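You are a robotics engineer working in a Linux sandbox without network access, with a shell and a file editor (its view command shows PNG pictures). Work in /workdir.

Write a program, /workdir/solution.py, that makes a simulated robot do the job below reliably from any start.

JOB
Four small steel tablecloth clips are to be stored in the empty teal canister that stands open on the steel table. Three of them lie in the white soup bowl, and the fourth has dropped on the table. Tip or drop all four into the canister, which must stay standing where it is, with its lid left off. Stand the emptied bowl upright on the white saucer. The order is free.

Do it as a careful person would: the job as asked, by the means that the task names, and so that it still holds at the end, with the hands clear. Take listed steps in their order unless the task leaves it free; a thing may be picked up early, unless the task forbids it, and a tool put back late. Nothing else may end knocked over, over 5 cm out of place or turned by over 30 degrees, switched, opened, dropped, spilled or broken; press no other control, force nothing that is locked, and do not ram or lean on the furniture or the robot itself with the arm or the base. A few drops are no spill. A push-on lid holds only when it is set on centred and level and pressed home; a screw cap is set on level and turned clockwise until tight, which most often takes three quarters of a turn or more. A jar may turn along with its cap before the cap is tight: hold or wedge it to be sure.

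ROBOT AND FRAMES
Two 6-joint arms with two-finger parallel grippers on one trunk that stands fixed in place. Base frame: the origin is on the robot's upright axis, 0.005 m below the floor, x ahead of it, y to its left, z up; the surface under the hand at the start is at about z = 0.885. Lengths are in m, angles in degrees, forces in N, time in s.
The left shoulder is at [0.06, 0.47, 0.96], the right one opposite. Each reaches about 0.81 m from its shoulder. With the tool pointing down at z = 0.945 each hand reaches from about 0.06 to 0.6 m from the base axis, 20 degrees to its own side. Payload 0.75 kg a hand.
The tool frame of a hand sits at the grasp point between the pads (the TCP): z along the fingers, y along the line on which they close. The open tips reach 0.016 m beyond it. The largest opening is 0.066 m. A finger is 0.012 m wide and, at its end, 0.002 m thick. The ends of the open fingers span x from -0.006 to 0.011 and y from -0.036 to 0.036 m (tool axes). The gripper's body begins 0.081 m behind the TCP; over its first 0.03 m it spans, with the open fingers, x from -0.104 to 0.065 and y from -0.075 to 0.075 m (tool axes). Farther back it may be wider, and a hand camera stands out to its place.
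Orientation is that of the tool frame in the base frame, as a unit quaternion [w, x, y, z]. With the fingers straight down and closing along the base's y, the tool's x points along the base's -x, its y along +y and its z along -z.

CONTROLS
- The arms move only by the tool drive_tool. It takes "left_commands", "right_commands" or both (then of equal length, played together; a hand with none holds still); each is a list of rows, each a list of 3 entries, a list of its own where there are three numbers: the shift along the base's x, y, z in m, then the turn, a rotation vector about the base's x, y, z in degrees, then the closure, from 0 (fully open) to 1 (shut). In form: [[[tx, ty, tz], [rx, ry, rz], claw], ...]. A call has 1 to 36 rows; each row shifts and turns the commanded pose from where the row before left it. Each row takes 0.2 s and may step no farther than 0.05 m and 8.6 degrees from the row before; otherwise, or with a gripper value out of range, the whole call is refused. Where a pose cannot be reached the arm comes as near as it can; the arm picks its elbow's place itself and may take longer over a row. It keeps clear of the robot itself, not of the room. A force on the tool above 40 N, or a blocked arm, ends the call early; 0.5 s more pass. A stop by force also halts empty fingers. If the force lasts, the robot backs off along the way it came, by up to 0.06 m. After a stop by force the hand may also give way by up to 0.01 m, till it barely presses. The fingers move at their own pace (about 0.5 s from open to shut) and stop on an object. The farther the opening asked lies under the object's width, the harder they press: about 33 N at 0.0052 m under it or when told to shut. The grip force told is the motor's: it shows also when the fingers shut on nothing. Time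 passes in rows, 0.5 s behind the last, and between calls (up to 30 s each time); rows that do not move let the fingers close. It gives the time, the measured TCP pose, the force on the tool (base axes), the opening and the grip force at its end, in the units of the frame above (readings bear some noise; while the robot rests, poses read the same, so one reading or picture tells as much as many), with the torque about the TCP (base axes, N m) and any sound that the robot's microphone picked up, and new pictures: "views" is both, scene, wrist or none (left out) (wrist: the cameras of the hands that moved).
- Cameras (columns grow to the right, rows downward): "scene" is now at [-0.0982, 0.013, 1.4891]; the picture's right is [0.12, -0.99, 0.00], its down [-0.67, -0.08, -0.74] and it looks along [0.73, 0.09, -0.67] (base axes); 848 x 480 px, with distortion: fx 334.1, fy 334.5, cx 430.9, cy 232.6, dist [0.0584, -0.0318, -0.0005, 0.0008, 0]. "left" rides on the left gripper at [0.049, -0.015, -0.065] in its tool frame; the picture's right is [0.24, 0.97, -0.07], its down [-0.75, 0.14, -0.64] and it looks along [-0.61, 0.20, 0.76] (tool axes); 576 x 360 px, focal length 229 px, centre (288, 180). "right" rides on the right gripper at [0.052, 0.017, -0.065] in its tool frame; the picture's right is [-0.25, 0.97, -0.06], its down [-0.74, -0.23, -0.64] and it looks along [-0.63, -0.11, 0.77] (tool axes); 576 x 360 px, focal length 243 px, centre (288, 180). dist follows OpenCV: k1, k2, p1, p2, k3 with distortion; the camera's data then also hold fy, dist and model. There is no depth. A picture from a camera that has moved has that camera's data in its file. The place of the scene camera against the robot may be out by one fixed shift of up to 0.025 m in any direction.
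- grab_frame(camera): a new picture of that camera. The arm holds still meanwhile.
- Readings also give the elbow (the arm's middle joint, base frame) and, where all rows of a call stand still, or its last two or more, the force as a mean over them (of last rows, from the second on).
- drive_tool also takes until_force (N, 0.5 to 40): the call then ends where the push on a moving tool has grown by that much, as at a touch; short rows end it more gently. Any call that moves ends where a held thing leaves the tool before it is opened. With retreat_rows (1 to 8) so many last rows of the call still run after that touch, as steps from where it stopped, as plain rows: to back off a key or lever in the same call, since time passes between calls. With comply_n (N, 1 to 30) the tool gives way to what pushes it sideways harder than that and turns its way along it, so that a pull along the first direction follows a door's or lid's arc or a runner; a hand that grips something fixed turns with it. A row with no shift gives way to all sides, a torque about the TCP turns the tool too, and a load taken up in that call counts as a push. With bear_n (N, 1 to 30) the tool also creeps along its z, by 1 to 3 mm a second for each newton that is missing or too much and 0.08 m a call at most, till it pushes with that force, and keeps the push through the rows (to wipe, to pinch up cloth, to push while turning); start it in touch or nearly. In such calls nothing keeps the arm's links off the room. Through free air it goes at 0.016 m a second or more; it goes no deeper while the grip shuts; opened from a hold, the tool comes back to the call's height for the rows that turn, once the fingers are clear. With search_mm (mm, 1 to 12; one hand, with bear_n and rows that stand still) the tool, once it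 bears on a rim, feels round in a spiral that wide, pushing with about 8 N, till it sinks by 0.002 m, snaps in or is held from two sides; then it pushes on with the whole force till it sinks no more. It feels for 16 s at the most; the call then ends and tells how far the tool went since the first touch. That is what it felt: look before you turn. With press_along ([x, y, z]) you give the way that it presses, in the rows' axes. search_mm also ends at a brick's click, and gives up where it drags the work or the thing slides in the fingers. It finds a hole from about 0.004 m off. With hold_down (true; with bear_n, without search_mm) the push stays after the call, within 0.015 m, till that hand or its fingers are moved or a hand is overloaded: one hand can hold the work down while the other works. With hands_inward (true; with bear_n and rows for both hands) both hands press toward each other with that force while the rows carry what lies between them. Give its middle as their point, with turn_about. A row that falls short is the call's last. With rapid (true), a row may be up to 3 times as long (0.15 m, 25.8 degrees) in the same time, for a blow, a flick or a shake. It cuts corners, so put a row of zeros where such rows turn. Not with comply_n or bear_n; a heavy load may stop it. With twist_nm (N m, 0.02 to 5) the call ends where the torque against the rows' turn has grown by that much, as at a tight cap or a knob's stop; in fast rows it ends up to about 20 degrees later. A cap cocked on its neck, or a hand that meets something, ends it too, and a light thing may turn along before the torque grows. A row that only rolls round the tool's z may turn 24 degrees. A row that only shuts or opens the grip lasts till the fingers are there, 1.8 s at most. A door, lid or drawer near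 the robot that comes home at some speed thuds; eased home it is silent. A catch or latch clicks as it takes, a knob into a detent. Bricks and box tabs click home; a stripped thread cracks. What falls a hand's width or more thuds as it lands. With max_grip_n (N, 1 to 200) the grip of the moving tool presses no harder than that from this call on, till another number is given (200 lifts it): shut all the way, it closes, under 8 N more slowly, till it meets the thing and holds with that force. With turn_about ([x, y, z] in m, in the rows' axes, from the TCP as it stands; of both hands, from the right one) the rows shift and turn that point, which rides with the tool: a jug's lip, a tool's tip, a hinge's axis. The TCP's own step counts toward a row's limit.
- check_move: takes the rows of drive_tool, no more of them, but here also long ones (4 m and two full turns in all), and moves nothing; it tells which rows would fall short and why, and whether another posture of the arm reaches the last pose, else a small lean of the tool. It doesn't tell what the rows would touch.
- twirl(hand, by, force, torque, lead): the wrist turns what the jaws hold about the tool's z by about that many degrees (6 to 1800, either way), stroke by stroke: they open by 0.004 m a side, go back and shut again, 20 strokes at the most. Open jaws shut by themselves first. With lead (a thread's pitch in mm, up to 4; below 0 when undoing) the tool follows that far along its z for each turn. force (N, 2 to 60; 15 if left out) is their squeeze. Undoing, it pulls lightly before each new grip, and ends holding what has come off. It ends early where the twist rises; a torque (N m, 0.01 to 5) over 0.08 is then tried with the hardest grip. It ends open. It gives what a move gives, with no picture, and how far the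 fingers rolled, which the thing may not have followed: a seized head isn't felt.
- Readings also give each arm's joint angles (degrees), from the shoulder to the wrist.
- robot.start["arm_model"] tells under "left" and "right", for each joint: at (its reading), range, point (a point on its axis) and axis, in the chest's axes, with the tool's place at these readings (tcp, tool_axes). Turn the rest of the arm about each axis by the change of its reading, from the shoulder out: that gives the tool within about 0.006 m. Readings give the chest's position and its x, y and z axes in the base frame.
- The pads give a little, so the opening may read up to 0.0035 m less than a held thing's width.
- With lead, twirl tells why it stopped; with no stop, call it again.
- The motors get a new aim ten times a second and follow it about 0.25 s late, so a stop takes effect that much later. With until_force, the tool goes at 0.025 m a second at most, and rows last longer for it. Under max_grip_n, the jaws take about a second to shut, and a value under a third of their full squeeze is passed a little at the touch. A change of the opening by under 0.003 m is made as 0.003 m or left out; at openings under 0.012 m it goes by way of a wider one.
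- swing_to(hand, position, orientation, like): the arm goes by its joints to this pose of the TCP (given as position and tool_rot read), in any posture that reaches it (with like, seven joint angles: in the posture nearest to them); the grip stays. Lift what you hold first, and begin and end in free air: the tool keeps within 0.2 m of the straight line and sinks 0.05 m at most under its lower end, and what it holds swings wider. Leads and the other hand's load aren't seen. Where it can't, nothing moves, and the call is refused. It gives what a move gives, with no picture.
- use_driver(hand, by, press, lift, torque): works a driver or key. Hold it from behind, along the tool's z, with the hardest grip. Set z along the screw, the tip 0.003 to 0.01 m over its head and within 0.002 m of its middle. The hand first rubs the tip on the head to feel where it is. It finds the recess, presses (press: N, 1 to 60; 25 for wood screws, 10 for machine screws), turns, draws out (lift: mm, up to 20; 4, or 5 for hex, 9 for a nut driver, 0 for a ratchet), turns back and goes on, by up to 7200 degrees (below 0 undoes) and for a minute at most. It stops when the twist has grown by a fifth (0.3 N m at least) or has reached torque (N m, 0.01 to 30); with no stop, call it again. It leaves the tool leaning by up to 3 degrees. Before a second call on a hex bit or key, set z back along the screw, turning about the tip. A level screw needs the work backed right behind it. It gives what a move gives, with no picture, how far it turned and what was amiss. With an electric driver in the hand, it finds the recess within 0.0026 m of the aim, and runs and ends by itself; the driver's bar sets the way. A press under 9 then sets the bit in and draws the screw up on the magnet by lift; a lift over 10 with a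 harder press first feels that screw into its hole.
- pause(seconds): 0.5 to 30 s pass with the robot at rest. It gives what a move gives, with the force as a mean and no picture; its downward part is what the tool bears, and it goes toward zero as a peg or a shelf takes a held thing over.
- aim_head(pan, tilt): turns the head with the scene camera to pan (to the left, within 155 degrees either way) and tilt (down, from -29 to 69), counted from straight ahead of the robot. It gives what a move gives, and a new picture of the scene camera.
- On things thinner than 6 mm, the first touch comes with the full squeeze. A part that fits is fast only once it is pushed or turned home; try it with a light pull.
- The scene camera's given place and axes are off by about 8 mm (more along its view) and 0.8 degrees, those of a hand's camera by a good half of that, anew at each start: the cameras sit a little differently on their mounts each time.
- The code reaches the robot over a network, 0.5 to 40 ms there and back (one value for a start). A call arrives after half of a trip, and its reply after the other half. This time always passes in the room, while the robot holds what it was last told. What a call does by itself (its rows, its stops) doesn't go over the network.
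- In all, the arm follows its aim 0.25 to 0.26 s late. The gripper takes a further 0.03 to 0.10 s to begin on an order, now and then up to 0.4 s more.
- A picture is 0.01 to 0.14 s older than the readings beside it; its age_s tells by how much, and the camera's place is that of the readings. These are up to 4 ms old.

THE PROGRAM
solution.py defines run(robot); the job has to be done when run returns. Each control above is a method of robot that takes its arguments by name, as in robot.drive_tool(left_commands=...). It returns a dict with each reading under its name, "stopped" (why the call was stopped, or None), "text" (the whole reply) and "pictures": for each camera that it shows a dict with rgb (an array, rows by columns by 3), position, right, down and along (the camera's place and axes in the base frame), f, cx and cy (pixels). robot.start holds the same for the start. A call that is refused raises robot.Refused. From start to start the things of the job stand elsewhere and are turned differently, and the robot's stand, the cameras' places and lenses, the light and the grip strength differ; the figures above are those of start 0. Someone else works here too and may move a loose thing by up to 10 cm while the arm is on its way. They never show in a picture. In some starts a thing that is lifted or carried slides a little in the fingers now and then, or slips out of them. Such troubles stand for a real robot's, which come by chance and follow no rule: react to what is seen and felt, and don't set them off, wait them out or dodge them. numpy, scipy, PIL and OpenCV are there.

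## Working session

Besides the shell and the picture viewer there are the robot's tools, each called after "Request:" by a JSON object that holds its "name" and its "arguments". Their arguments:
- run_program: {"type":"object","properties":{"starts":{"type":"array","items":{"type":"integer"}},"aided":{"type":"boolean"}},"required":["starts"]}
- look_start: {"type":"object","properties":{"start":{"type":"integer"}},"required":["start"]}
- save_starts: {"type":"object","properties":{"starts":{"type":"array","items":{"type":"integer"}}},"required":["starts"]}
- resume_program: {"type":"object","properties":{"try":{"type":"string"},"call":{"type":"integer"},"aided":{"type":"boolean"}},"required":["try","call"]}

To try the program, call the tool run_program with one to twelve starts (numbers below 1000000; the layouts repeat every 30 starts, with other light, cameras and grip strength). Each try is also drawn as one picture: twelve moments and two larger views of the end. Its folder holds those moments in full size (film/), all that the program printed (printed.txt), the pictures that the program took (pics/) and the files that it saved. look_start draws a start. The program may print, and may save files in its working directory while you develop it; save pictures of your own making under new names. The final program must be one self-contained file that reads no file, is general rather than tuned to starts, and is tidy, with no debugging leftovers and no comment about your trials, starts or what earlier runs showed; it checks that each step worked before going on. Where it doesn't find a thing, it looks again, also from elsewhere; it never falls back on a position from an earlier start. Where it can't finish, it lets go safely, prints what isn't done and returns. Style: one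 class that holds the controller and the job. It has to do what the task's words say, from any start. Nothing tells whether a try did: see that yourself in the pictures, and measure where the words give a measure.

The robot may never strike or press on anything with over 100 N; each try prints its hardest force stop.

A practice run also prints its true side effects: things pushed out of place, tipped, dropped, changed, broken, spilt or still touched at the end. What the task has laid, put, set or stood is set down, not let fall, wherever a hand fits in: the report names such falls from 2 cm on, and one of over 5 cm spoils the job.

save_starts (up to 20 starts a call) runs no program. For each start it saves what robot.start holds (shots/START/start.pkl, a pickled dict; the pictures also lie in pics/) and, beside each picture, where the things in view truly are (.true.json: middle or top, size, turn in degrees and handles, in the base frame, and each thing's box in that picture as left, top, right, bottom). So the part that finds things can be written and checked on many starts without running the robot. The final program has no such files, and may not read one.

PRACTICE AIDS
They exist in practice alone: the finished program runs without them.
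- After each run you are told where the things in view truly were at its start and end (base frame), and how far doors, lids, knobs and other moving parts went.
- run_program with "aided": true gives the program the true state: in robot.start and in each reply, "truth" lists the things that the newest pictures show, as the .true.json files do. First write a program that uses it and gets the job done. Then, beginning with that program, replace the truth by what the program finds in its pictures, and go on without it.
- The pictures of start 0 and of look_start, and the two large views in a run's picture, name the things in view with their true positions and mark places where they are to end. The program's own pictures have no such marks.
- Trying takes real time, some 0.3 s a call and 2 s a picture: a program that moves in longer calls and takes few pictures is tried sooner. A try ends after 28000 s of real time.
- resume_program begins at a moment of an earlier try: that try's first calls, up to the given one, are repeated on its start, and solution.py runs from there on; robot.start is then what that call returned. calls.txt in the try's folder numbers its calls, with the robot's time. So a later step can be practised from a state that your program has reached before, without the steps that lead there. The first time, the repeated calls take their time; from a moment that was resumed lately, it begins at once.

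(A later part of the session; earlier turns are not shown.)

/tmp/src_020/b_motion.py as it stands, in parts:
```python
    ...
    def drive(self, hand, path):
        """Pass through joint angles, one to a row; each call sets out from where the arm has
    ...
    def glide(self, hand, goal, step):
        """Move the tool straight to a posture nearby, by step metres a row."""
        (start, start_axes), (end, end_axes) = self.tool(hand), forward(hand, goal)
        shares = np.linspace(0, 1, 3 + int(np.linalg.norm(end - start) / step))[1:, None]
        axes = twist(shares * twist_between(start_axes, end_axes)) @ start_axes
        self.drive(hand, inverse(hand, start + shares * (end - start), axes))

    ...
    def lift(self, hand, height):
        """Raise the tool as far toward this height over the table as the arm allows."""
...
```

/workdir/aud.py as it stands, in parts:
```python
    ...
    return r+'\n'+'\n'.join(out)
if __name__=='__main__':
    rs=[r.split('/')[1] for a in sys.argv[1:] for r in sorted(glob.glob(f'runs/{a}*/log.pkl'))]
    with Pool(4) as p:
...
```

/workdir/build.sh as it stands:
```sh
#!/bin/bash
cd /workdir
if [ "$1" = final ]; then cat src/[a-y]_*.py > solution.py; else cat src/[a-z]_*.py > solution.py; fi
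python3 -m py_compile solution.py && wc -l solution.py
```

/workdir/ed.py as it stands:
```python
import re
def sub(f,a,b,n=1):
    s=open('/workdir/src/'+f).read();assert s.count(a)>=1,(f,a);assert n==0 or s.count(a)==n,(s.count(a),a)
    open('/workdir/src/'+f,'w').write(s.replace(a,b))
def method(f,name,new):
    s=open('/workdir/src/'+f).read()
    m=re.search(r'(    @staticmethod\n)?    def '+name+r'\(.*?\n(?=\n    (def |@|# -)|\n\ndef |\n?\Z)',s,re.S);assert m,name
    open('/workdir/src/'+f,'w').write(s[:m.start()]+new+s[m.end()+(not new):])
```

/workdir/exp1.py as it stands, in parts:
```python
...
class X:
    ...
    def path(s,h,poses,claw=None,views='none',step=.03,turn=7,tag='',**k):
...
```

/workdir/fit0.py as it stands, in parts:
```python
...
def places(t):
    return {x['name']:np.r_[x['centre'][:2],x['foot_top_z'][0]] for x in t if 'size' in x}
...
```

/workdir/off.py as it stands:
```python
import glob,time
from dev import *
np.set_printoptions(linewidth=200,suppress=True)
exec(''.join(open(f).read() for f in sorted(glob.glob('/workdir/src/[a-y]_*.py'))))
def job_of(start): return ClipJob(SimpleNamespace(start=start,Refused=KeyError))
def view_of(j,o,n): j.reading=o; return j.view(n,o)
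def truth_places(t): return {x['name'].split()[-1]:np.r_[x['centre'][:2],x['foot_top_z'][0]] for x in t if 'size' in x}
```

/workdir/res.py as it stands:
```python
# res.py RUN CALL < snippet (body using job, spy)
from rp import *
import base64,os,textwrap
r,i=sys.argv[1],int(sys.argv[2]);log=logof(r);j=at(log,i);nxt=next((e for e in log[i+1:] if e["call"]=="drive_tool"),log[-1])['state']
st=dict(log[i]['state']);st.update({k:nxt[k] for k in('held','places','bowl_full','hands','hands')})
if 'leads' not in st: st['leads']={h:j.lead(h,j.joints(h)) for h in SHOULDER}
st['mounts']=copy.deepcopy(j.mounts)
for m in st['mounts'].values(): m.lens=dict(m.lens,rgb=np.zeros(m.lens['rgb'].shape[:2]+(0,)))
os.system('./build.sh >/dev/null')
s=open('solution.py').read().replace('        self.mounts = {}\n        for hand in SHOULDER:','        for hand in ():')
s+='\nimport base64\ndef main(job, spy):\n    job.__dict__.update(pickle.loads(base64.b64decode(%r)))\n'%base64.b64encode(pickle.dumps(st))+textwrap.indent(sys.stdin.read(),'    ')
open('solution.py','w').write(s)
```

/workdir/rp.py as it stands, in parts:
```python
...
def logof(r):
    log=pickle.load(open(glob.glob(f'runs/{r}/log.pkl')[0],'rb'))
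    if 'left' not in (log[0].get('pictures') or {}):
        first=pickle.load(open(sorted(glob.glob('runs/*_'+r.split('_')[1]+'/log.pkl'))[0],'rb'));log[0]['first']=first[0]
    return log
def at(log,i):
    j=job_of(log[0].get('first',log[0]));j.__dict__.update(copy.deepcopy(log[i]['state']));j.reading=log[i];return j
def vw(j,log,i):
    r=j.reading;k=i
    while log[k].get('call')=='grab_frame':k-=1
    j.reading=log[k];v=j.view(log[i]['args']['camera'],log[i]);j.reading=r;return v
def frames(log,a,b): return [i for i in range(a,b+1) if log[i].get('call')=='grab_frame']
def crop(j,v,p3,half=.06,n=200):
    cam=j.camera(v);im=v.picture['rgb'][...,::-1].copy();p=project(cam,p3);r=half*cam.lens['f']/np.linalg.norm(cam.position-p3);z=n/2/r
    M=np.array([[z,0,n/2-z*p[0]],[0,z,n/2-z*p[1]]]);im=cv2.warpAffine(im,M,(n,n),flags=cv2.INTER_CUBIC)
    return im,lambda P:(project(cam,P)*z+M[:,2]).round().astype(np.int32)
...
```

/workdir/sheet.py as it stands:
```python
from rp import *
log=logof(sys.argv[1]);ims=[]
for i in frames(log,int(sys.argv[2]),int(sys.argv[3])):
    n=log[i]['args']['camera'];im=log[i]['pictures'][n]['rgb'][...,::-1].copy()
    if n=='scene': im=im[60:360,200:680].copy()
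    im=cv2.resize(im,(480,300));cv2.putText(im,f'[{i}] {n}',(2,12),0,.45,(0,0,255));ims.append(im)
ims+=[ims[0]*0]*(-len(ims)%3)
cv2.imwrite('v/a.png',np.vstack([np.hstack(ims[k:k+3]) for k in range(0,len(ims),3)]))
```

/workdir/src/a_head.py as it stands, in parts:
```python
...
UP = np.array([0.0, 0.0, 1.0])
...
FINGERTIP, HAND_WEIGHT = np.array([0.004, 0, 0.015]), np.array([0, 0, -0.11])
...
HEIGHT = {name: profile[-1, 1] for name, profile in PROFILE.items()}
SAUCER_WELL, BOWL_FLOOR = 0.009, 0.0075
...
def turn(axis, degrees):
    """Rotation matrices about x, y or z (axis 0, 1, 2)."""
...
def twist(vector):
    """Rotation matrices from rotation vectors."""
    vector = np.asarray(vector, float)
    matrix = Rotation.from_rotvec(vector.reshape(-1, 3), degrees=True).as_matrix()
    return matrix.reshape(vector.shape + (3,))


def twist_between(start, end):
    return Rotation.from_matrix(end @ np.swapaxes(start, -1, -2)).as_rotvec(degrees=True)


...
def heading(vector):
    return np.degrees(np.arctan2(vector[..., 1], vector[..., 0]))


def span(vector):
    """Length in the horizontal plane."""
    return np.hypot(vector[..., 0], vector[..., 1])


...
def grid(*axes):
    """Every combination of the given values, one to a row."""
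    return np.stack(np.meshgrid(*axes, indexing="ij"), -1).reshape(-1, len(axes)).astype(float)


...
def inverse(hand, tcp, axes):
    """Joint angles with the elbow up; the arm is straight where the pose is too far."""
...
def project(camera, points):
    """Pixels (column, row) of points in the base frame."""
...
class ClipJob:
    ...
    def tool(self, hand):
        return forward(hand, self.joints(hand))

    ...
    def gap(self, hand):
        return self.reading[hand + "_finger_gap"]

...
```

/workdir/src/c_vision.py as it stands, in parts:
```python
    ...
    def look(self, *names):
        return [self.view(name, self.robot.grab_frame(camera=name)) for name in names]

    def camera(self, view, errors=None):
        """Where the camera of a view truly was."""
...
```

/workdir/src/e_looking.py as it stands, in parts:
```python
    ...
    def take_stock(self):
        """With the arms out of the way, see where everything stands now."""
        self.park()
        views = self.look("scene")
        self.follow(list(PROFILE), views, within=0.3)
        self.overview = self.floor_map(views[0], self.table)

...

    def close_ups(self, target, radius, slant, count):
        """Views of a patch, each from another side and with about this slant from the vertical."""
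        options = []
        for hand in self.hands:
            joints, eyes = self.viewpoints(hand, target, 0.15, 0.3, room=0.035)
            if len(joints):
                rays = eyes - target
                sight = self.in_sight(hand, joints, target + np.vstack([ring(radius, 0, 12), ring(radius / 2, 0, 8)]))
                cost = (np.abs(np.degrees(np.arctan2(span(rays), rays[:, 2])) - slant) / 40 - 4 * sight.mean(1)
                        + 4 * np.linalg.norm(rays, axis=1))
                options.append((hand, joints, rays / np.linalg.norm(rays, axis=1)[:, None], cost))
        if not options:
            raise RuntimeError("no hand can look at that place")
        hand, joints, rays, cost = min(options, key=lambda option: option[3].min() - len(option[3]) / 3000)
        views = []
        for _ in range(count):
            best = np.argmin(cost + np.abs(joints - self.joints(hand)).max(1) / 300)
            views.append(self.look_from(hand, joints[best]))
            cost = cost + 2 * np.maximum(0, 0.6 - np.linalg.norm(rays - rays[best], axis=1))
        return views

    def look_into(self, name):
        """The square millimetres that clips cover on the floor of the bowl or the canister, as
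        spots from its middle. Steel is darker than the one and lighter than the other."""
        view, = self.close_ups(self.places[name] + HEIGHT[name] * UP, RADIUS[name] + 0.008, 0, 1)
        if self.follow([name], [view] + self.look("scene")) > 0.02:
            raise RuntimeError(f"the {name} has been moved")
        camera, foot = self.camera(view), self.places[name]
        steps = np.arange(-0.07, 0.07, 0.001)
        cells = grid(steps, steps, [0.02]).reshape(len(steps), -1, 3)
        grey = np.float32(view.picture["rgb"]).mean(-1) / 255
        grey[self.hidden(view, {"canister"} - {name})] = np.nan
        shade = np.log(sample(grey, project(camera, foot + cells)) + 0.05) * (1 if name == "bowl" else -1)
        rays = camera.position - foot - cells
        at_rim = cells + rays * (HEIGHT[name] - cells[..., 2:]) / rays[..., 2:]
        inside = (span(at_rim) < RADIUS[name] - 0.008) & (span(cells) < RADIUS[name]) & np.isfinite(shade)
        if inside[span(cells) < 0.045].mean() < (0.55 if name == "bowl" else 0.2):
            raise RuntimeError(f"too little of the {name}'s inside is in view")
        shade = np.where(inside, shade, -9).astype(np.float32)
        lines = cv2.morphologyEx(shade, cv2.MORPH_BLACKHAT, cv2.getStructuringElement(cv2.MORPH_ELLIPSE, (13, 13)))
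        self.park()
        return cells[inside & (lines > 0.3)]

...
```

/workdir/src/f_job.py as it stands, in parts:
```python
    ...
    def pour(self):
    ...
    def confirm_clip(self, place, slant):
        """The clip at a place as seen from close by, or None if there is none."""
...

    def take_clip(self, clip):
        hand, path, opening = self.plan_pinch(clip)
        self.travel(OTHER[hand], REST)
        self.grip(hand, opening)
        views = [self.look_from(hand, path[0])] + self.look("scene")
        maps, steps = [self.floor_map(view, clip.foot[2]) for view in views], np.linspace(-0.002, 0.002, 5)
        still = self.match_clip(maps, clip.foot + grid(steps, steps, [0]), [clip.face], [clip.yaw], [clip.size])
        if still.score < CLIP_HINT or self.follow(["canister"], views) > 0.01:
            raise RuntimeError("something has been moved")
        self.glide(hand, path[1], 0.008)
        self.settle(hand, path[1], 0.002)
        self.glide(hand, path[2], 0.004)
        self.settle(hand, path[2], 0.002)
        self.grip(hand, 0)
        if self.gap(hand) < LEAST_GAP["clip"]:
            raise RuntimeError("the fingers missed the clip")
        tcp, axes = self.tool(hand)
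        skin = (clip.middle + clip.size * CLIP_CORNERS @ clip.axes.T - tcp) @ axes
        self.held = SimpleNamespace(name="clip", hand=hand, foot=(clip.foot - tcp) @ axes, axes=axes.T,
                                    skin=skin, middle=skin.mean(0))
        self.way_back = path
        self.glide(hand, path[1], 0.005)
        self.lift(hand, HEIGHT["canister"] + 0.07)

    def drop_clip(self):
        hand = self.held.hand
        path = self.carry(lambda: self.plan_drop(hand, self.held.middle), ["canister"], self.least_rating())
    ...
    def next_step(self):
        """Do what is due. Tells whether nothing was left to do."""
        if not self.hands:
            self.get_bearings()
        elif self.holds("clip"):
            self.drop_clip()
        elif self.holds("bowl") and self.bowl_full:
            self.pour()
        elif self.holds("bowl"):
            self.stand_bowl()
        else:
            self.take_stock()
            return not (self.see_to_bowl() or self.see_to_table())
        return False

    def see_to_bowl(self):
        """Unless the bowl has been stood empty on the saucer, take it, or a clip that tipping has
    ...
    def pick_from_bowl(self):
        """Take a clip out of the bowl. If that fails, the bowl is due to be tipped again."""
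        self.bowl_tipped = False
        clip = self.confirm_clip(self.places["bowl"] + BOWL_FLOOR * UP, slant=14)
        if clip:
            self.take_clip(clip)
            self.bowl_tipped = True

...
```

View /workdir/v/a.png

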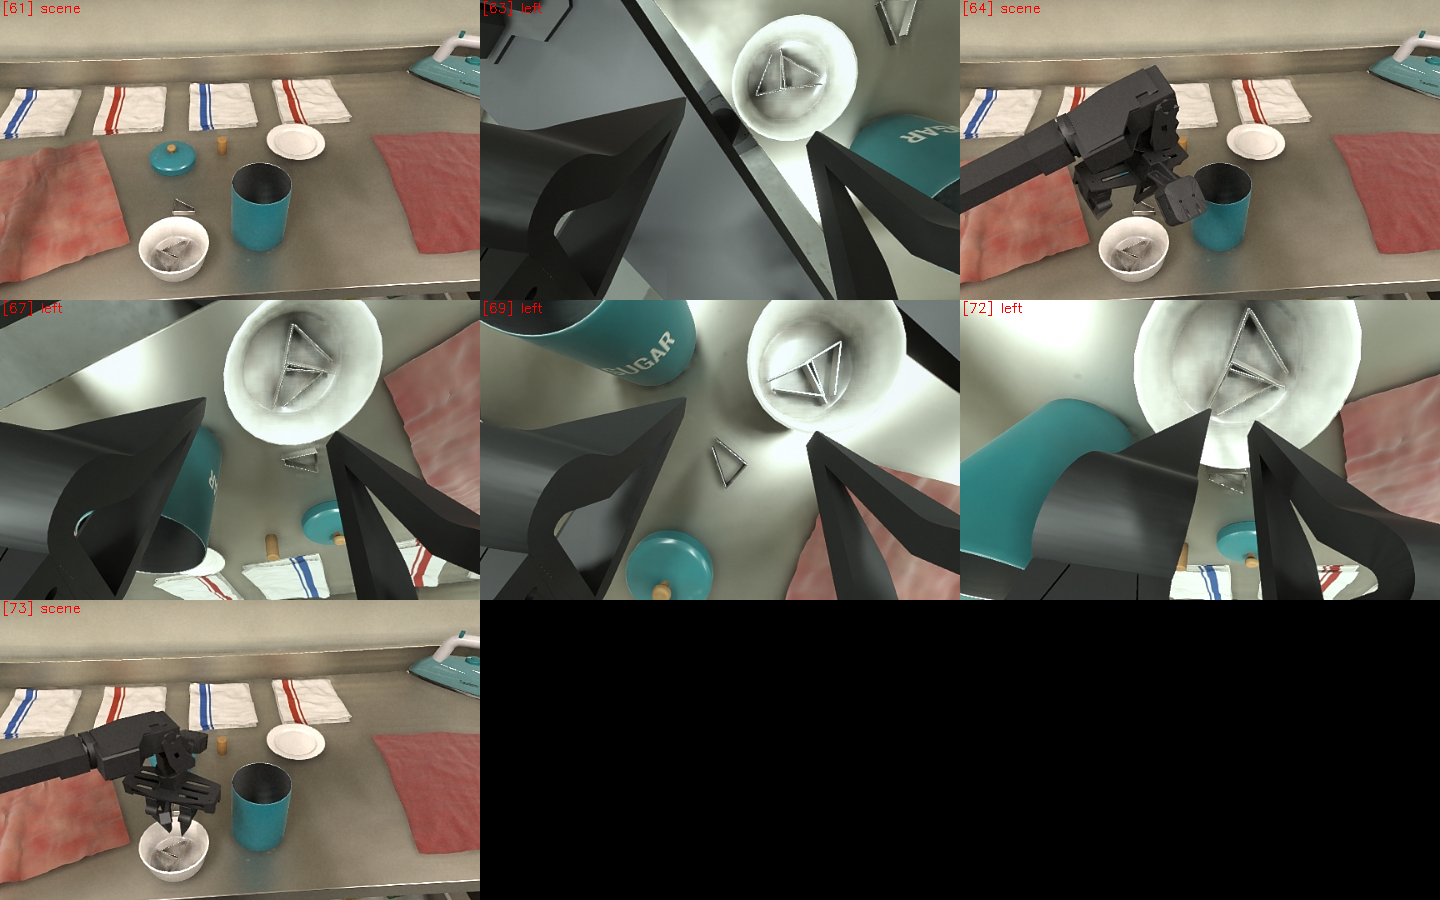

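```bash
cd /workdir && cat > t25.py <<'E'
from rp import *
ims=[]
def pours(r):
    log=logof(r);last=None;yaw=None
    for i,e in enumerate(log):
        if e.get('call')=='grab_frame' and 'look_into' in e['stack'] and 'see_to_bowl' in e['stack'] and e['args']['camera']!='scene': last=i;yaw=None;done=False
        if e.get('call')!='drive_tool' or last is None: continue
        h=e['state']['held']
        if not h or h.name!='bowl': continue
        j=at(log,i);ax=j.tool(h.hand)[1]@h.axes
        if yaw is None: yaw=heading(ax[:,0])
        if ax[2,2]<0 and not done:
            done=True;g=turn(2,yaw)@(-ax[2])
            j=at(log,last);v=vw(j,log,last);b=log[last+2]['state']['places']['bowl'];n=260
            s=np.linspace(.06,-.06,n);P=b+grid(s,s,[.017]).reshape(n,n,3)@turn(2,heading(g)+180).T
            im=cv2.remap(v.picture['rgb'][...,::-1].copy(),project(j.camera(v),P).astype(np.float32),None,cv2.INTER_CUBIC)
            cv2.circle(im,(n//2,n//2),int(.047/.12*n),(0,255,0));cv2.putText(im,f'{r} [{last}]',(2,12),0,.45,(0,0,255));ims.append(im)
for r in sys.argv[1:]: pours(r)
ims+=[ims[0]*0]*(-len(ims)%5)
cv2.imwrite('v/a.png',np.vstack([np.hstack(ims[k:k+5]) for k in range(0,len(ims),5)]))
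E
for f in runs/*/trace.txt; do n=$(awk '/> stand_bowl/{s=1} s&&/> pour/{c++;s=0} END{print c+0}' $f); [ $n -gt 0 ] && echo $f $n; done; ls runs | wc -l; python3 t25.py 020_start101 021_start101 020_start97 020_start100 020_start94 020_start103
```

```text
runs/007_start44/trace.txt 3
runs/020_start101/trace.txt 4
82
```

View /workdir/v/a.png

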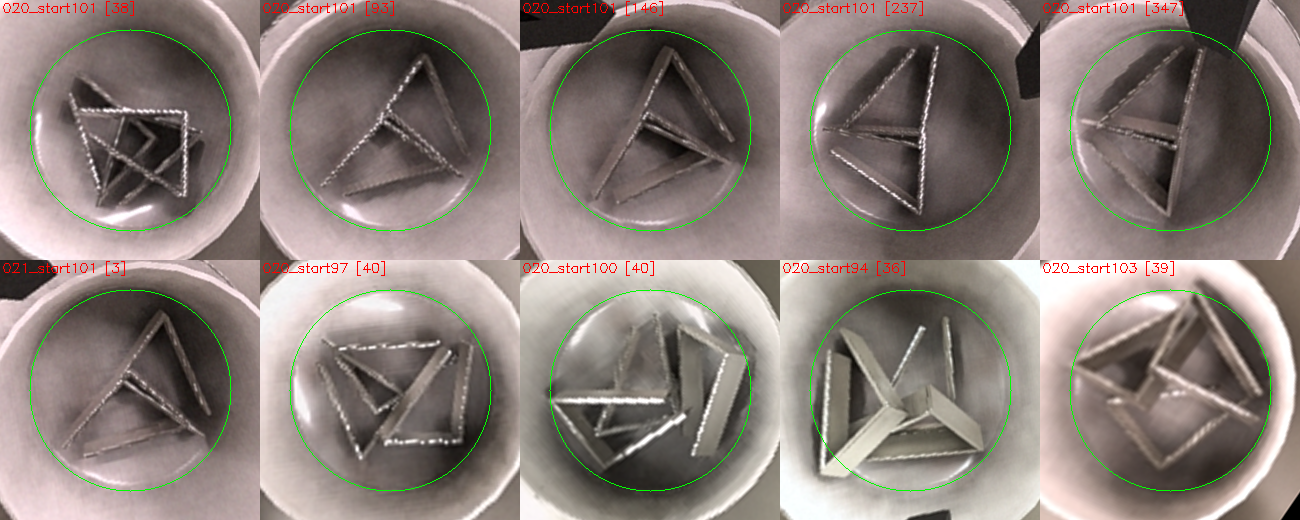

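```bash
cd /workdir && grep "> pour\|thud\|look_into\|clips_in\|> give\|> take_bowl" runs/007_start44/trace.txt | cut -c1-80; head -2 runs/021_start101/calls.txt; wc -l runs/021_start101/calls.txt; python3 - <<'E'
from rp import *
log=logof('007_start44');ims=[]
for i in frames(log,1,len(log)-1):
    if any('bowl' in s for s in log[i]['stack']) and 'close_ups' in log[i]['stack']:
        j=at(log,i);im,pr=crop(j,vw(j,log,i),j.places['bowl']+.03*UP,.07,260);cv2.putText(im,f'[{i}]',(2,12),0,.45,(0,0,255));ims.append(im)
cv2.imwrite('v/a.png',np.hstack(ims))
E
```

```text
[41] > take_bowl
[51] > pour
[65]    ! None ['heard: thud']
[86] > take_bowl
[97] > pour
[133] > take_bowl
[143] > pour
[178] > take_bowl
[188] > pour
1 1.4 s drive_tool
2 3.8 s drive_tool
198 runs/021_start101/calls.txt
```

View /workdir/v/a.png

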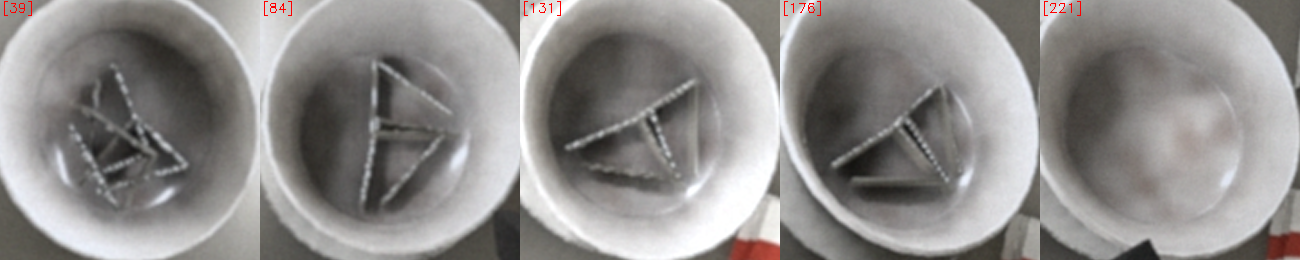

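```bash
cd /workdir && sed -i "s/sorted(glob.glob('runs\/\*_'/sorted(glob.glob('runs\/*_'/" rp.py && python3 - <<'E'
from rp import *
log=logof('021_start101')
for i in (77,78,79):
    j=at(log,i);print(i,log[i]['stack'][-3:],j.tool('left')[0].round(4),j.tool('left')[1][:,1].round(2),j.gap('left'),j.places['bowl'].round(4))
j=at(log,63);j.places=log[65]['state']['places'];v=vw(j,log,63);j.close_ups=lambda *a:[v];j.look=lambda *a:[];j.park=lambda:0
print(j.look_into('bowl').mean(0))
E
```

```text
77 ['settle', 'drive', 'send'] [0.3055 0.0901 0.9003] [0.3  0.95 0.  ] 0.0222 [0.3198 0.0913 0.8758]
78 ['take_clip', 'grip', 'send'] [0.3051 0.0898 0.9   ] [0.31 0.95 0.  ] 0.0008 [0.3198 0.0913 0.8758]
79 ['glide', 'drive', 'send'] [0.3038 0.0924 0.9143] [0.3  0.95 0.01] 0.0008 [0.3198 0.0913 0.8758]
[-0.00237001  0.01064833  0.02      ]
```

```bash
cd /workdir && python3 res.py 021_start101 78 <<'E'
h='left';job.look(h,'scene')
tcp,axes=job.tool(h)
job.glide(h,inverse(h,tcp+.012*np.array([.2,-.97,0]),axes),.006);job.look(h,'scene')
job.glide(h,inverse(h,tcp+.012*np.array([.2,-.97,2]),axes),.005);job.look(h,'scene')
job.glide(h,inverse(h,tcp+.012*np.array([.2,-.97,5]),axes),.005);job.look(h,'scene')
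E
python3 -c "import solution"
```

```text
(no output)
```

Request:
{"name": "resume_program", "arguments": {"try": "021_start101", "call": 168}}

```text
start 101: the program ran to its end; ended at 311 s after 3 calls; force stops 0; side effects: clip is still touched; picture: runs/022_start101/film.png
truly, at the start (base frame, m): tablecloth clip middle [0.504, -0.278, 0.89], turned -94.0 degrees; canister middle [0.392, -0.068, 0.943], turned 155.0 degrees; tablecloth clip middle [0.498, -0.256, 0.902], turned -54.0 degrees; tablecloth clip middle [0.5, -0.248, 0.89], turned 21.0 degrees; tablecloth clip middle [0.451, 0.083, 0.882], turned -91.0 degrees; soup bowl middle [0.491, -0.266, 0.905], turned -86.0 degrees; saucer middle [0.659, -0.178, 0.884], turned -2.0 degrees; stained napkin middle [0.451, 0.412, 0.877], its own corners [[0.218, 0.499, 0.877], [0.358, 0.182, 0.877], [0.683, 0.323, 0.877], [0.542, 0.647, 0.878]], 99% lying open
truly, at the end (base frame, m): tablecloth clip middle [0.345, 0.057, 0.891], turned -36.0 degrees; canister middle [0.392, -0.068, 0.943], turned 155.0 degrees; tablecloth clip middle [0.315, 0.081, 0.89], turned 60.0 degrees; soup bowl middle [0.325, 0.057, 0.905], turned -45.0 degrees; saucer middle [0.659, -0.178, 0.884], turned -2.0 degrees; lid middle [0.605, 0.123, 0.898], turned -86.0 degrees; wine cork middle [0.634, 0.005, 0.897], turned -86.0 degrees; stained napkin middle [0.451, 0.412, 0.877], its own corners [[0.218, 0.499, 0.877], [0.358, 0.182, 0.877], [0.683, 0.323, 0.877], [0.542, 0.647, 0.878]], 99% lying open; napkin middle [0.517, -0.555, 0.876], its own corners [[0.333, -0.365, 0.878], [0.331, -0.729, 0.877], [0.691, -0.738, 0.877], [0.694, -0.374, 0.877]], 100% lying open
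1530, in main
    job.glide(h,inverse(h,tcp+.012*np.array([.2,-.97,0]),axes),.006);job.look(h,'scene')
    ~~~~~~~~~^^^^^^^^^^^^^^^^^^^^^^^^^^^^^^^^^^^^^^^^^^^^^^^^^^^^^^^
  File "solution.py", line 407, in glide
    self.drive(hand, inverse(hand, start + shares * (end - start), axes))
    ~~~~~~~~~~^^^^^^^^^^^^^^^^^^^^^^^^^^^^^^^^^^^^^^^^^^^^^^^^^^^^^^^^^^^
  File "solution.py", line 1506, in g
    try: r = f(*a, **k)
             ~^^^^^^^^^
  File "solution.py", line 366, in drive
    self.send(hand, rows)
    ~~~~~~~~~^^^^^^^^^^^^
  File "solution.py", line 376, in send
    raise RuntimeError(f"the {held.name} slipped out of the fingers")
RuntimeError: the clip slipped out of the fingers
```

```bash
cd /workdir && python3 res.py 021_start101 60 <<'E'
job.bowl_tipped=False
job.take_stock();job.see_to_bowl();job.pour();job.take_stock();print(len(job.look_into('bowl')))
E
python3 -c "import solution"
```

```text
(no output)
```

Request:
{"name": "resume_program", "arguments": {"try": "021_start101", "call": 150}}

```text
start 101: the program ran to its end; ended at 371 s after 57 calls; force stops 0; side effects: none; picture: runs/023_start101/film.png
truly, at the start (base frame, m): tablecloth clip middle [0.504, -0.278, 0.89], turned -94.0 degrees; canister middle [0.392, -0.068, 0.943], turned 155.0 degrees; tablecloth clip middle [0.498, -0.256, 0.902], turned -54.0 degrees; tablecloth clip middle [0.5, -0.248, 0.89], turned 21.0 degrees; tablecloth clip middle [0.451, 0.083, 0.882], turned -91.0 degrees; soup bowl middle [0.491, -0.266, 0.905], turned -86.0 degrees; saucer middle [0.659, -0.178, 0.884], turned -2.0 degrees; stained napkin middle [0.451, 0.412, 0.877], its own corners [[0.218, 0.499, 0.877], [0.358, 0.182, 0.877], [0.683, 0.323, 0.877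], [0.542, 0.647, 0.878]], 99% lying open
truly, at the end (base frame, m): tablecloth clip middle [0.358, -0.236, 0.891], turned -70.0 degrees; canister middle [0.392, -0.068, 0.943], turned 155.0 degrees; tablecloth clip middle [0.347, -0.2, 0.89], turned 26.0 degrees; tablecloth clip middle [0.451, 0.083, 0.882], turned -91.0 degrees; soup bowl middle [0.34, -0.225, 0.905], turned -78.0 degrees; saucer middle [0.659, -0.178, 0.884], turned -2.0 degrees; stained napkin middle [0.451, 0.412, 0.877], its own corners [[0.218, 0.499, 0.877], [0.358, 0.182, 0.877], [0.683, 0.323, 0.877], [0.542, 0.647, 0.878]], 99% lying open; napkin middle [0.517, -0.555, 0.876], its own corners [[0.333, -0.365, 0.878], [0.331, -0.729, 0.877], [0.691, -0.738, 0.877], [0.694, -0.374, 0.877]], 100% lying open
977
```

```bash
cd /workdir && python3 t25.py 023_start101 && python3 -c "
import cv2;a=cv2.imread('v/a.png');cv2.imwrite('v/a.png',a[:,:260])"; head -4 runs/023_start101/trace.txt | cut -c1-140; grep "plan_bowl\|fit bowl" runs/023_start101/trace.txt | cut -c1-120
```

```text
[0]    grip ('right', 0.066) 0.0655 0.0
[0]    grip ('left', 0.066) 0.0659 0.1
[1]    fit canister [scene] <foot=[0.393, -0.064, 0.876] in_view=104 support=0.9615>
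[1]    fit bowl [scene] <foot=[0.329, 0.097, 0.875] in_view=78 support=1.0000>
[1]    fit bowl [scene] <foot=[0.329, 0.097, 0.875] in_view=78 support=1.0000>
[4]    fit bowl [left,scene] <foot=[0.327, 0.097, 0.877] in_view=101 support=0.9406>
[5]    plan_bowl [<hand=right foot=[0.029, -0.041, 0.051]>,[arr(3, 6),arr(3, 6),arr(10, 6)]] 0.2s
[10]    fit bowl [scene,left] <foot=[0.327, 0.096, 0.877] in_view=100 support=0.6900>
[10]    fit bowl [scene,left] <foot=[0.327, 0.096, 0.877] in_view=100 support=0.6900>
[53]    fit bowl [scene] <foot=[0.343, -0.221, 0.876] in_view=78 support=1.0000>
[56]    fit bowl [right,scene] <foot=[0.343, -0.222, 0.876] in_view=104 support=0.9327>
```

View /workdir/v/a.png

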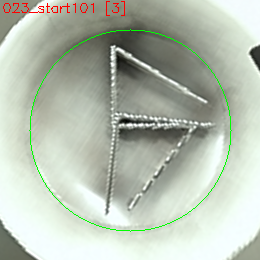

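```bash
cd /workdir && python3 - <<'E'
from ed import *
sub('f_job.py','''        self.way_back = path
        self.glide(hand, path[1], 0.005)
        self.lift(hand, HEIGHT["canister"] + 0.07)
''','''        self.way_back = path

    def raise_clip(self):
        self.glide(self.held.hand, self.way_back[1], 0.005)
        self.lift(self.held.hand, HEIGHT["canister"] + 0.07)
''')
sub('f_job.py','def take_clip(','def pinch(')
sub('f_job.py','''                self.take_clip(clip)
                return True''','''                self.pinch(clip)
                self.raise_clip()
                return True''')
sub('z_dev.py','take_clip','pinch')
E
python3 res.py 021_start101 60 <<'E'
job.take_stock();spots=job.look_into('bowl');clip=job.confirm_clip(job.places['bowl']+BOWL_FLOOR*UP,14);job.pinch(clip)
h=job.held.hand;job.look(h,'scene');free=-turn(2,heading(spots.mean(0)))[:,0];print(free,job.places['bowl'])
tcp,axes=job.tool(h)
for z in (0,.02,.05):
    job.glide(h,inverse(h,tcp+.012*free+z*UP,axes),.006);job.look(h,'scene');print(job.tool(h)[0]-tcp)
E
python3 -c "import solution"
```

```text
(no output)
```

Request:
{"name": "resume_program", "arguments": {"try": "021_start101", "call": 150}}

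```text
start 101: the program ran to its end; ended at 310 s after 28 calls; force stops 0; side effects: clip is still touched; picture: runs/024_start101/film.png
truly, at the start (base frame, m): tablecloth clip middle [0.504, -0.278, 0.89], turned -94.0 degrees; canister middle [0.392, -0.068, 0.943], turned 155.0 degrees; tablecloth clip middle [0.498, -0.256, 0.902], turned -54.0 degrees; tablecloth clip middle [0.5, -0.248, 0.89], turned 21.0 degrees; tablecloth clip middle [0.451, 0.083, 0.882], turned -91.0 degrees; soup bowl middle [0.491, -0.266, 0.905], turned -86.0 degrees; saucer middle [0.659, -0.178, 0.884], turned -2.0 degrees; stained napkin middle [0.451, 0.412, 0.877], its own corners [[0.218, 0.499, 0.877], [0.358, 0.182, 0.877], [0.683, 0.323, 0.877], [0.542, 0.647, 0.878]], 99% lying open
truly, at the end (base frame, m): tablecloth clip middle [0.359, 0.091, 0.939], turned -13.0 degrees; canister middle [0.392, -0.068, 0.943], turned 155.0 degrees; tablecloth clip middle [0.321, 0.101, 0.939], turned 84.0 degrees; soup bowl middle [0.34, 0.083, 0.952], turned -21.0 degrees; saucer middle [0.659, -0.178, 0.884], turned -2.0 degrees; lid middle [0.605, 0.123, 0.898], turned -86.0 degrees; wine cork middle [0.634, 0.005, 0.897], turned -86.0 degrees; stained napkin middle [0.451, 0.412, 0.877], its own corners [[0.218, 0.499, 0.877], [0.358, 0.182, 0.877], [0.683, 0.323, 0.877], [0.542, 0.647, 0.878]], 99% lying open; napkin middle [0.517, -0.555, 0.876], its own corners [[0.333, -0.365, 0.878], [0.331, -0.729, 0.877], [0.691, -0.738, 0.877], [0.694, -0.374, 0.877]], 100% lying open
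[ 0.67911808 -0.73402904 -0.        ] [0.32752589 0.09652632 0.87582321]
[ 6.90110967e-03 -7.29179073e-03  1.63987295e-05]
[ 0.00963932 -0.00607414  0.0098039 ]
[ 0.00935813 -0.00942355  0.04901041]
```

```bash
cd /workdir && python3 res.py 021_start101 60 <<'E'
job.take_stock();clip=job.confirm_clip(job.places['bowl']+BOWL_FLOOR*UP,14);job.pinch(clip)
h=job.held.hand;job.look(h,'scene')
tcp,axes=job.tool(h);tip=tcp+axes@FINGERTIP
hinge=turn(2,heading(clip.foot-tip))@[0,-1,0]
sh=np.linspace(0,1,9)[1:,None]
ax=twist(sh*22*hinge)@axes
job.drive(h,inverse(h,tip-.008*np.minimum(1,3*sh)*UP-ax@FINGERTIP,ax));job.look(h,'scene');print(job.tool(h)[0]-tcp,twist_between(axes,job.tool(h)[1]),job.gap(h))
for z in (.025,.05):
    job.glide(h,inverse(h,tcp+z*UP,ax[-1]),.006);job.look(h,'scene');print(job.tool(h)[0]-tcp,job.gap(h))
E
python3 -c "import solution"
```

```text
(no output)
```

Request:
{"name": "resume_program", "arguments": {"try": "021_start101", "call": 150}}

```text
start 101: the program ran to its end; ended at 322 s after 28 calls; force stops 0; side effects: clip is still touched; clip is still touched; picture: runs/025_start101/film.png
truly, at the start (base frame, m): tablecloth clip middle [0.504, -0.278, 0.89], turned -94.0 degrees; canister middle [0.392, -0.068, 0.943], turned 155.0 degrees; tablecloth clip middle [0.498, -0.256, 0.902], turned -54.0 degrees; tablecloth clip middle [0.5, -0.248, 0.89], turned 21.0 degrees; tablecloth clip middle [0.451, 0.083, 0.882], turned -91.0 degrees; soup bowl middle [0.491, -0.266, 0.905], turned -86.0 degrees; saucer middle [0.659, -0.178, 0.884], turned -2.0 degrees; stained napkin middle [0.451, 0.412, 0.877], its own corners [[0.218, 0.499, 0.877], [0.358, 0.182, 0.877], [0.683, 0.323, 0.877], [0.542, 0.647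, 0.878]], 99% lying open
truly, at the end (base frame, m): tablecloth clip middle [0.34, 0.094, 0.917], turned -7.0 degrees; canister middle [0.412, -0.073, 0.943], turned 148.0 degrees; tablecloth clip middle [0.303, 0.101, 0.927], turned 89.0 degrees; tablecloth clip middle [0.451, 0.083, 0.882], turned -91.0 degrees; soup bowl middle [0.333, 0.087, 0.905], turned -16.0 degrees; saucer middle [0.659, -0.178, 0.884], turned -2.0 degrees; lid middle [0.605, 0.123, 0.898], turned -86.0 degrees; wine cork middle [0.634, 0.005, 0.897], turned -86.0 degrees; stained napkin middle [0.451, 0.412, 0.877], its own corners [[0.218, 0.499, 0.877], [0.358, 0.182, 0.877], [0.683, 0.323, 0.877], [0.542, 0.647, 0.878]], 99% lying open
[0.00528955 0.00201616 0.0041451 ] [ 2.02918463 20.69579951  0.97411226] 0.0047
[ 0.00361379 -0.00285361  0.00916194] 0.0031
[-0.00530256 -0.00544499  0.02907118] 0.0027
```

```bash
cd /workdir && cut -c1-150 runs/025_start101/trace.txt | grep -v "grip ('left', 0.066"; python3 aud.py 025;  python3 sheet.py 025_start101 1 28
```

```text
[0]    grip ('right', 0.066) 0.0655 0.0
[1]    fit canister [scene] <foot=[0.393, -0.064, 0.876] in_view=104 support=0.9712>
[1]    fit bowl [scene] <foot=[0.329, 0.097, 0.875] in_view=78 support=1.0000>
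[1]    fit saucer [scene] <foot=[0.662, -0.172, 0.876] in_view=52 support=1.0000>
[1]    follow 0.0096 0.0s
[1] > confirm_clip
[3]     drive travel right err [-1.2  2.4 -0.2] [ 0.3  0.4 -0.6 -0.3  0.1  0.1] h 0.116 gap 0.0655 F 8
[5]     drive travel right err [1.7 0.1 1.7] [-0.2  0.7 -1.7  0.2  1.1 -0.3] h 0.169 gap 0.0655 F 34
[6]    clip <foot=[0.316, 0.106, 0.883] face=0.0000 yaw=87.0000 score=0.4491>
[6] > pinch
[6]    plan_pinch [right,arr(3, 6),0.0220] 0.0s
[7]    grip ('right', 0.022) 0.0218 0.0
[10]     drive travel right err [ 1.8 -2.   1.1] [-0.2 -0.2  0.1  0.   0.2  0. ] h 0.094 gap 0.0218 F 10
[12]    fit canister [right,scene] <foot=[0.393, -0.064, 0.876] in_view=36 support=1.0000>
[12]    follow 0.0001 0.0s
[13]     drive glide right err [-0.4  0.6  1.4] [ 0.1  0.2 -0.7 -0.2  0.6  0.3] h 0.049 gap 0.0218 F 28
[14]     drive glide right err [0.1 1.6 4.2] [ 0.1 -0.3 -0.1 -0.2 -0.3  0.1] h 0.029 gap 0.0218 F 13
[15]     drive settle right err [-1.2  1.7  2.5] [ 0.1 -0.3  0.2  0.2 -0.5 -0.1] h 0.028 gap 0.0215 F 10
[16]     drive settle right err [-1.2  0.4  0.6] [ 0.  -0.3  0.5  0.4 -0.5 -0.1] h 0.026 gap 0.0215 F 19
[17]    grip ('right', 0) 0.0035 32.9
[20]     drive run right err [ 0.4  2.3 12.4] [ 0.2 -0.7 -0.9 -0.4  0.3 -0.5] h 0.028 gap 0.0047 F 29
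[23]     drive glide right err [  3.6  -2.9 -15.8] [-0.4  0.6  1.7  0.  -1.1 -0.7] h 0.033 gap 0.0031 F 7
[26]     drive glide right err [ -3.3  -2.3 -19.8] [ 0.1 -1.7  7.1  0.2 -2.8 -1.1] h 0.053 gap 0.0027 F 12
025_start101
  [10] right can 0.008 ball 15 room 0.008 ['travel']
  [13] right can 0.007 ball 15 room 0.007 []
  [14] right can 0.008 ball 15 room 0.008 []
  [15] right can 0.008 ball 15 room 0.008 []
  [16] right can 0.008 ball 15 room 0.008 []
  [17] right can 0.008 ball 15 room 0.008 []
  [20] right can -0.019 ball 15 room -0.019 []
  [23] right can -0.019 ball 15 room -0.019 []
  [26] right can -0.018 ball 15 room -0.018 []
```

View /workdir/v/a.png

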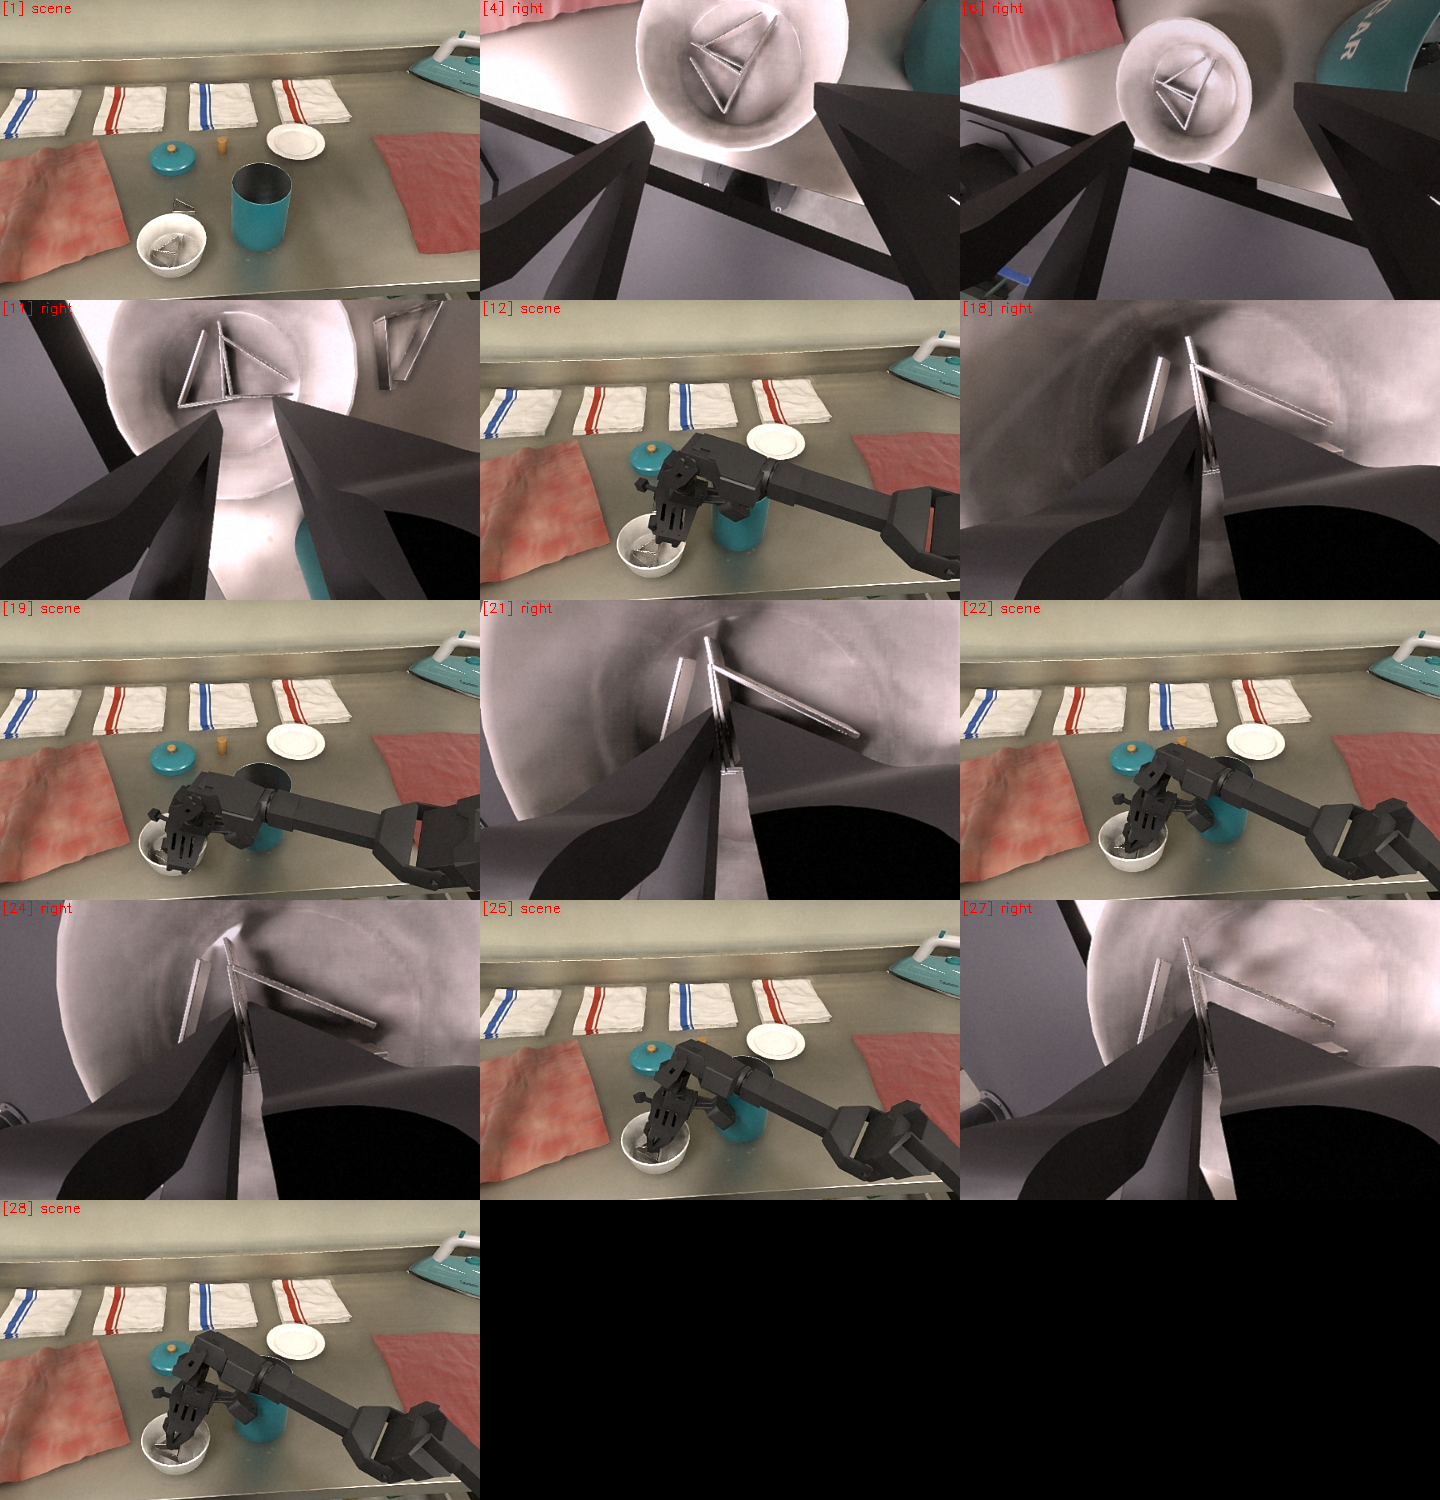

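```bash
cd /workdir && grep -n "def raise_clip\|def pinch\|def take_clip\|def pick_from_bowl\|def pried\|def loosen" src/f_job.py; cat > t26.py <<'E'
from rp import *
from multiprocessing import Pool
def first(r):
    log=logof(r);last=None;yaw=None
    for i,e in enumerate(log):
        if e.get('call')=='grab_frame' and 'close_ups' in e['stack'] and any('bowl' in s for s in e['stack']): last=i;yaw=None
        if e.get('call')!='drive_tool' or last is None: continue
        h=e['state']['held']
        if not h or h.name!='bowl': continue
        j=at(log,i);ax=j.tool(h.hand)[1]@h.axes
        if yaw is None: yaw=heading(ax[:,0])
        if ax[2,2]<0:
            g=turn(2,yaw)@(-ax[2])
            j=at(log,last);v=vw(j,log,last);j.close_ups=lambda *a:[v];j.look=lambda *a:[];j.park=lambda:0
            c=j.look_into('bowl').mean(0)
            return f"{r[9:]}: {span(c)*1000:.0f}mm {abs((heading(g)-heading(c)+180)%360-180):.0f}"
if __name__=='__main__':
    rs=['007_start44']+[r.split('/')[1] for a in ('019','020') for r in sorted(glob.glob(f'runs/{a}*/log.pkl'))]
    with Pool(2) as p: print(*p.map(first,rs),sep=' | ')
E
python3 t26.py
```

```text
288:    def pinch(self, clip):
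310:    def raise_clip(self):
370:    def pick_from_bowl(self):
44: 8mm 76 | 69: 8mm 52 | 72: 6mm 5 | 78: 8mm 31 | 81: 7mm 47 | 84: 17mm 51 | 85: 5mm 78 | 86: 16mm 27 | 87: 5mm 79 | 89: 5mm 159 | 90: 8mm 0 | 91: 16mm 3 | 92: 11mm 38 | 100: 7mm 20 | 101: 11mm 18 | 102: 14mm 79 | 103: 19mm 125 | 114: 22mm 16 | 93: 14mm 53 | 94: 12mm 42 | 95: 7mm 35 | 96: 15mm 86 | 97: 3mm 109 | 98: 11mm 31 | 99: 6mm 43
```

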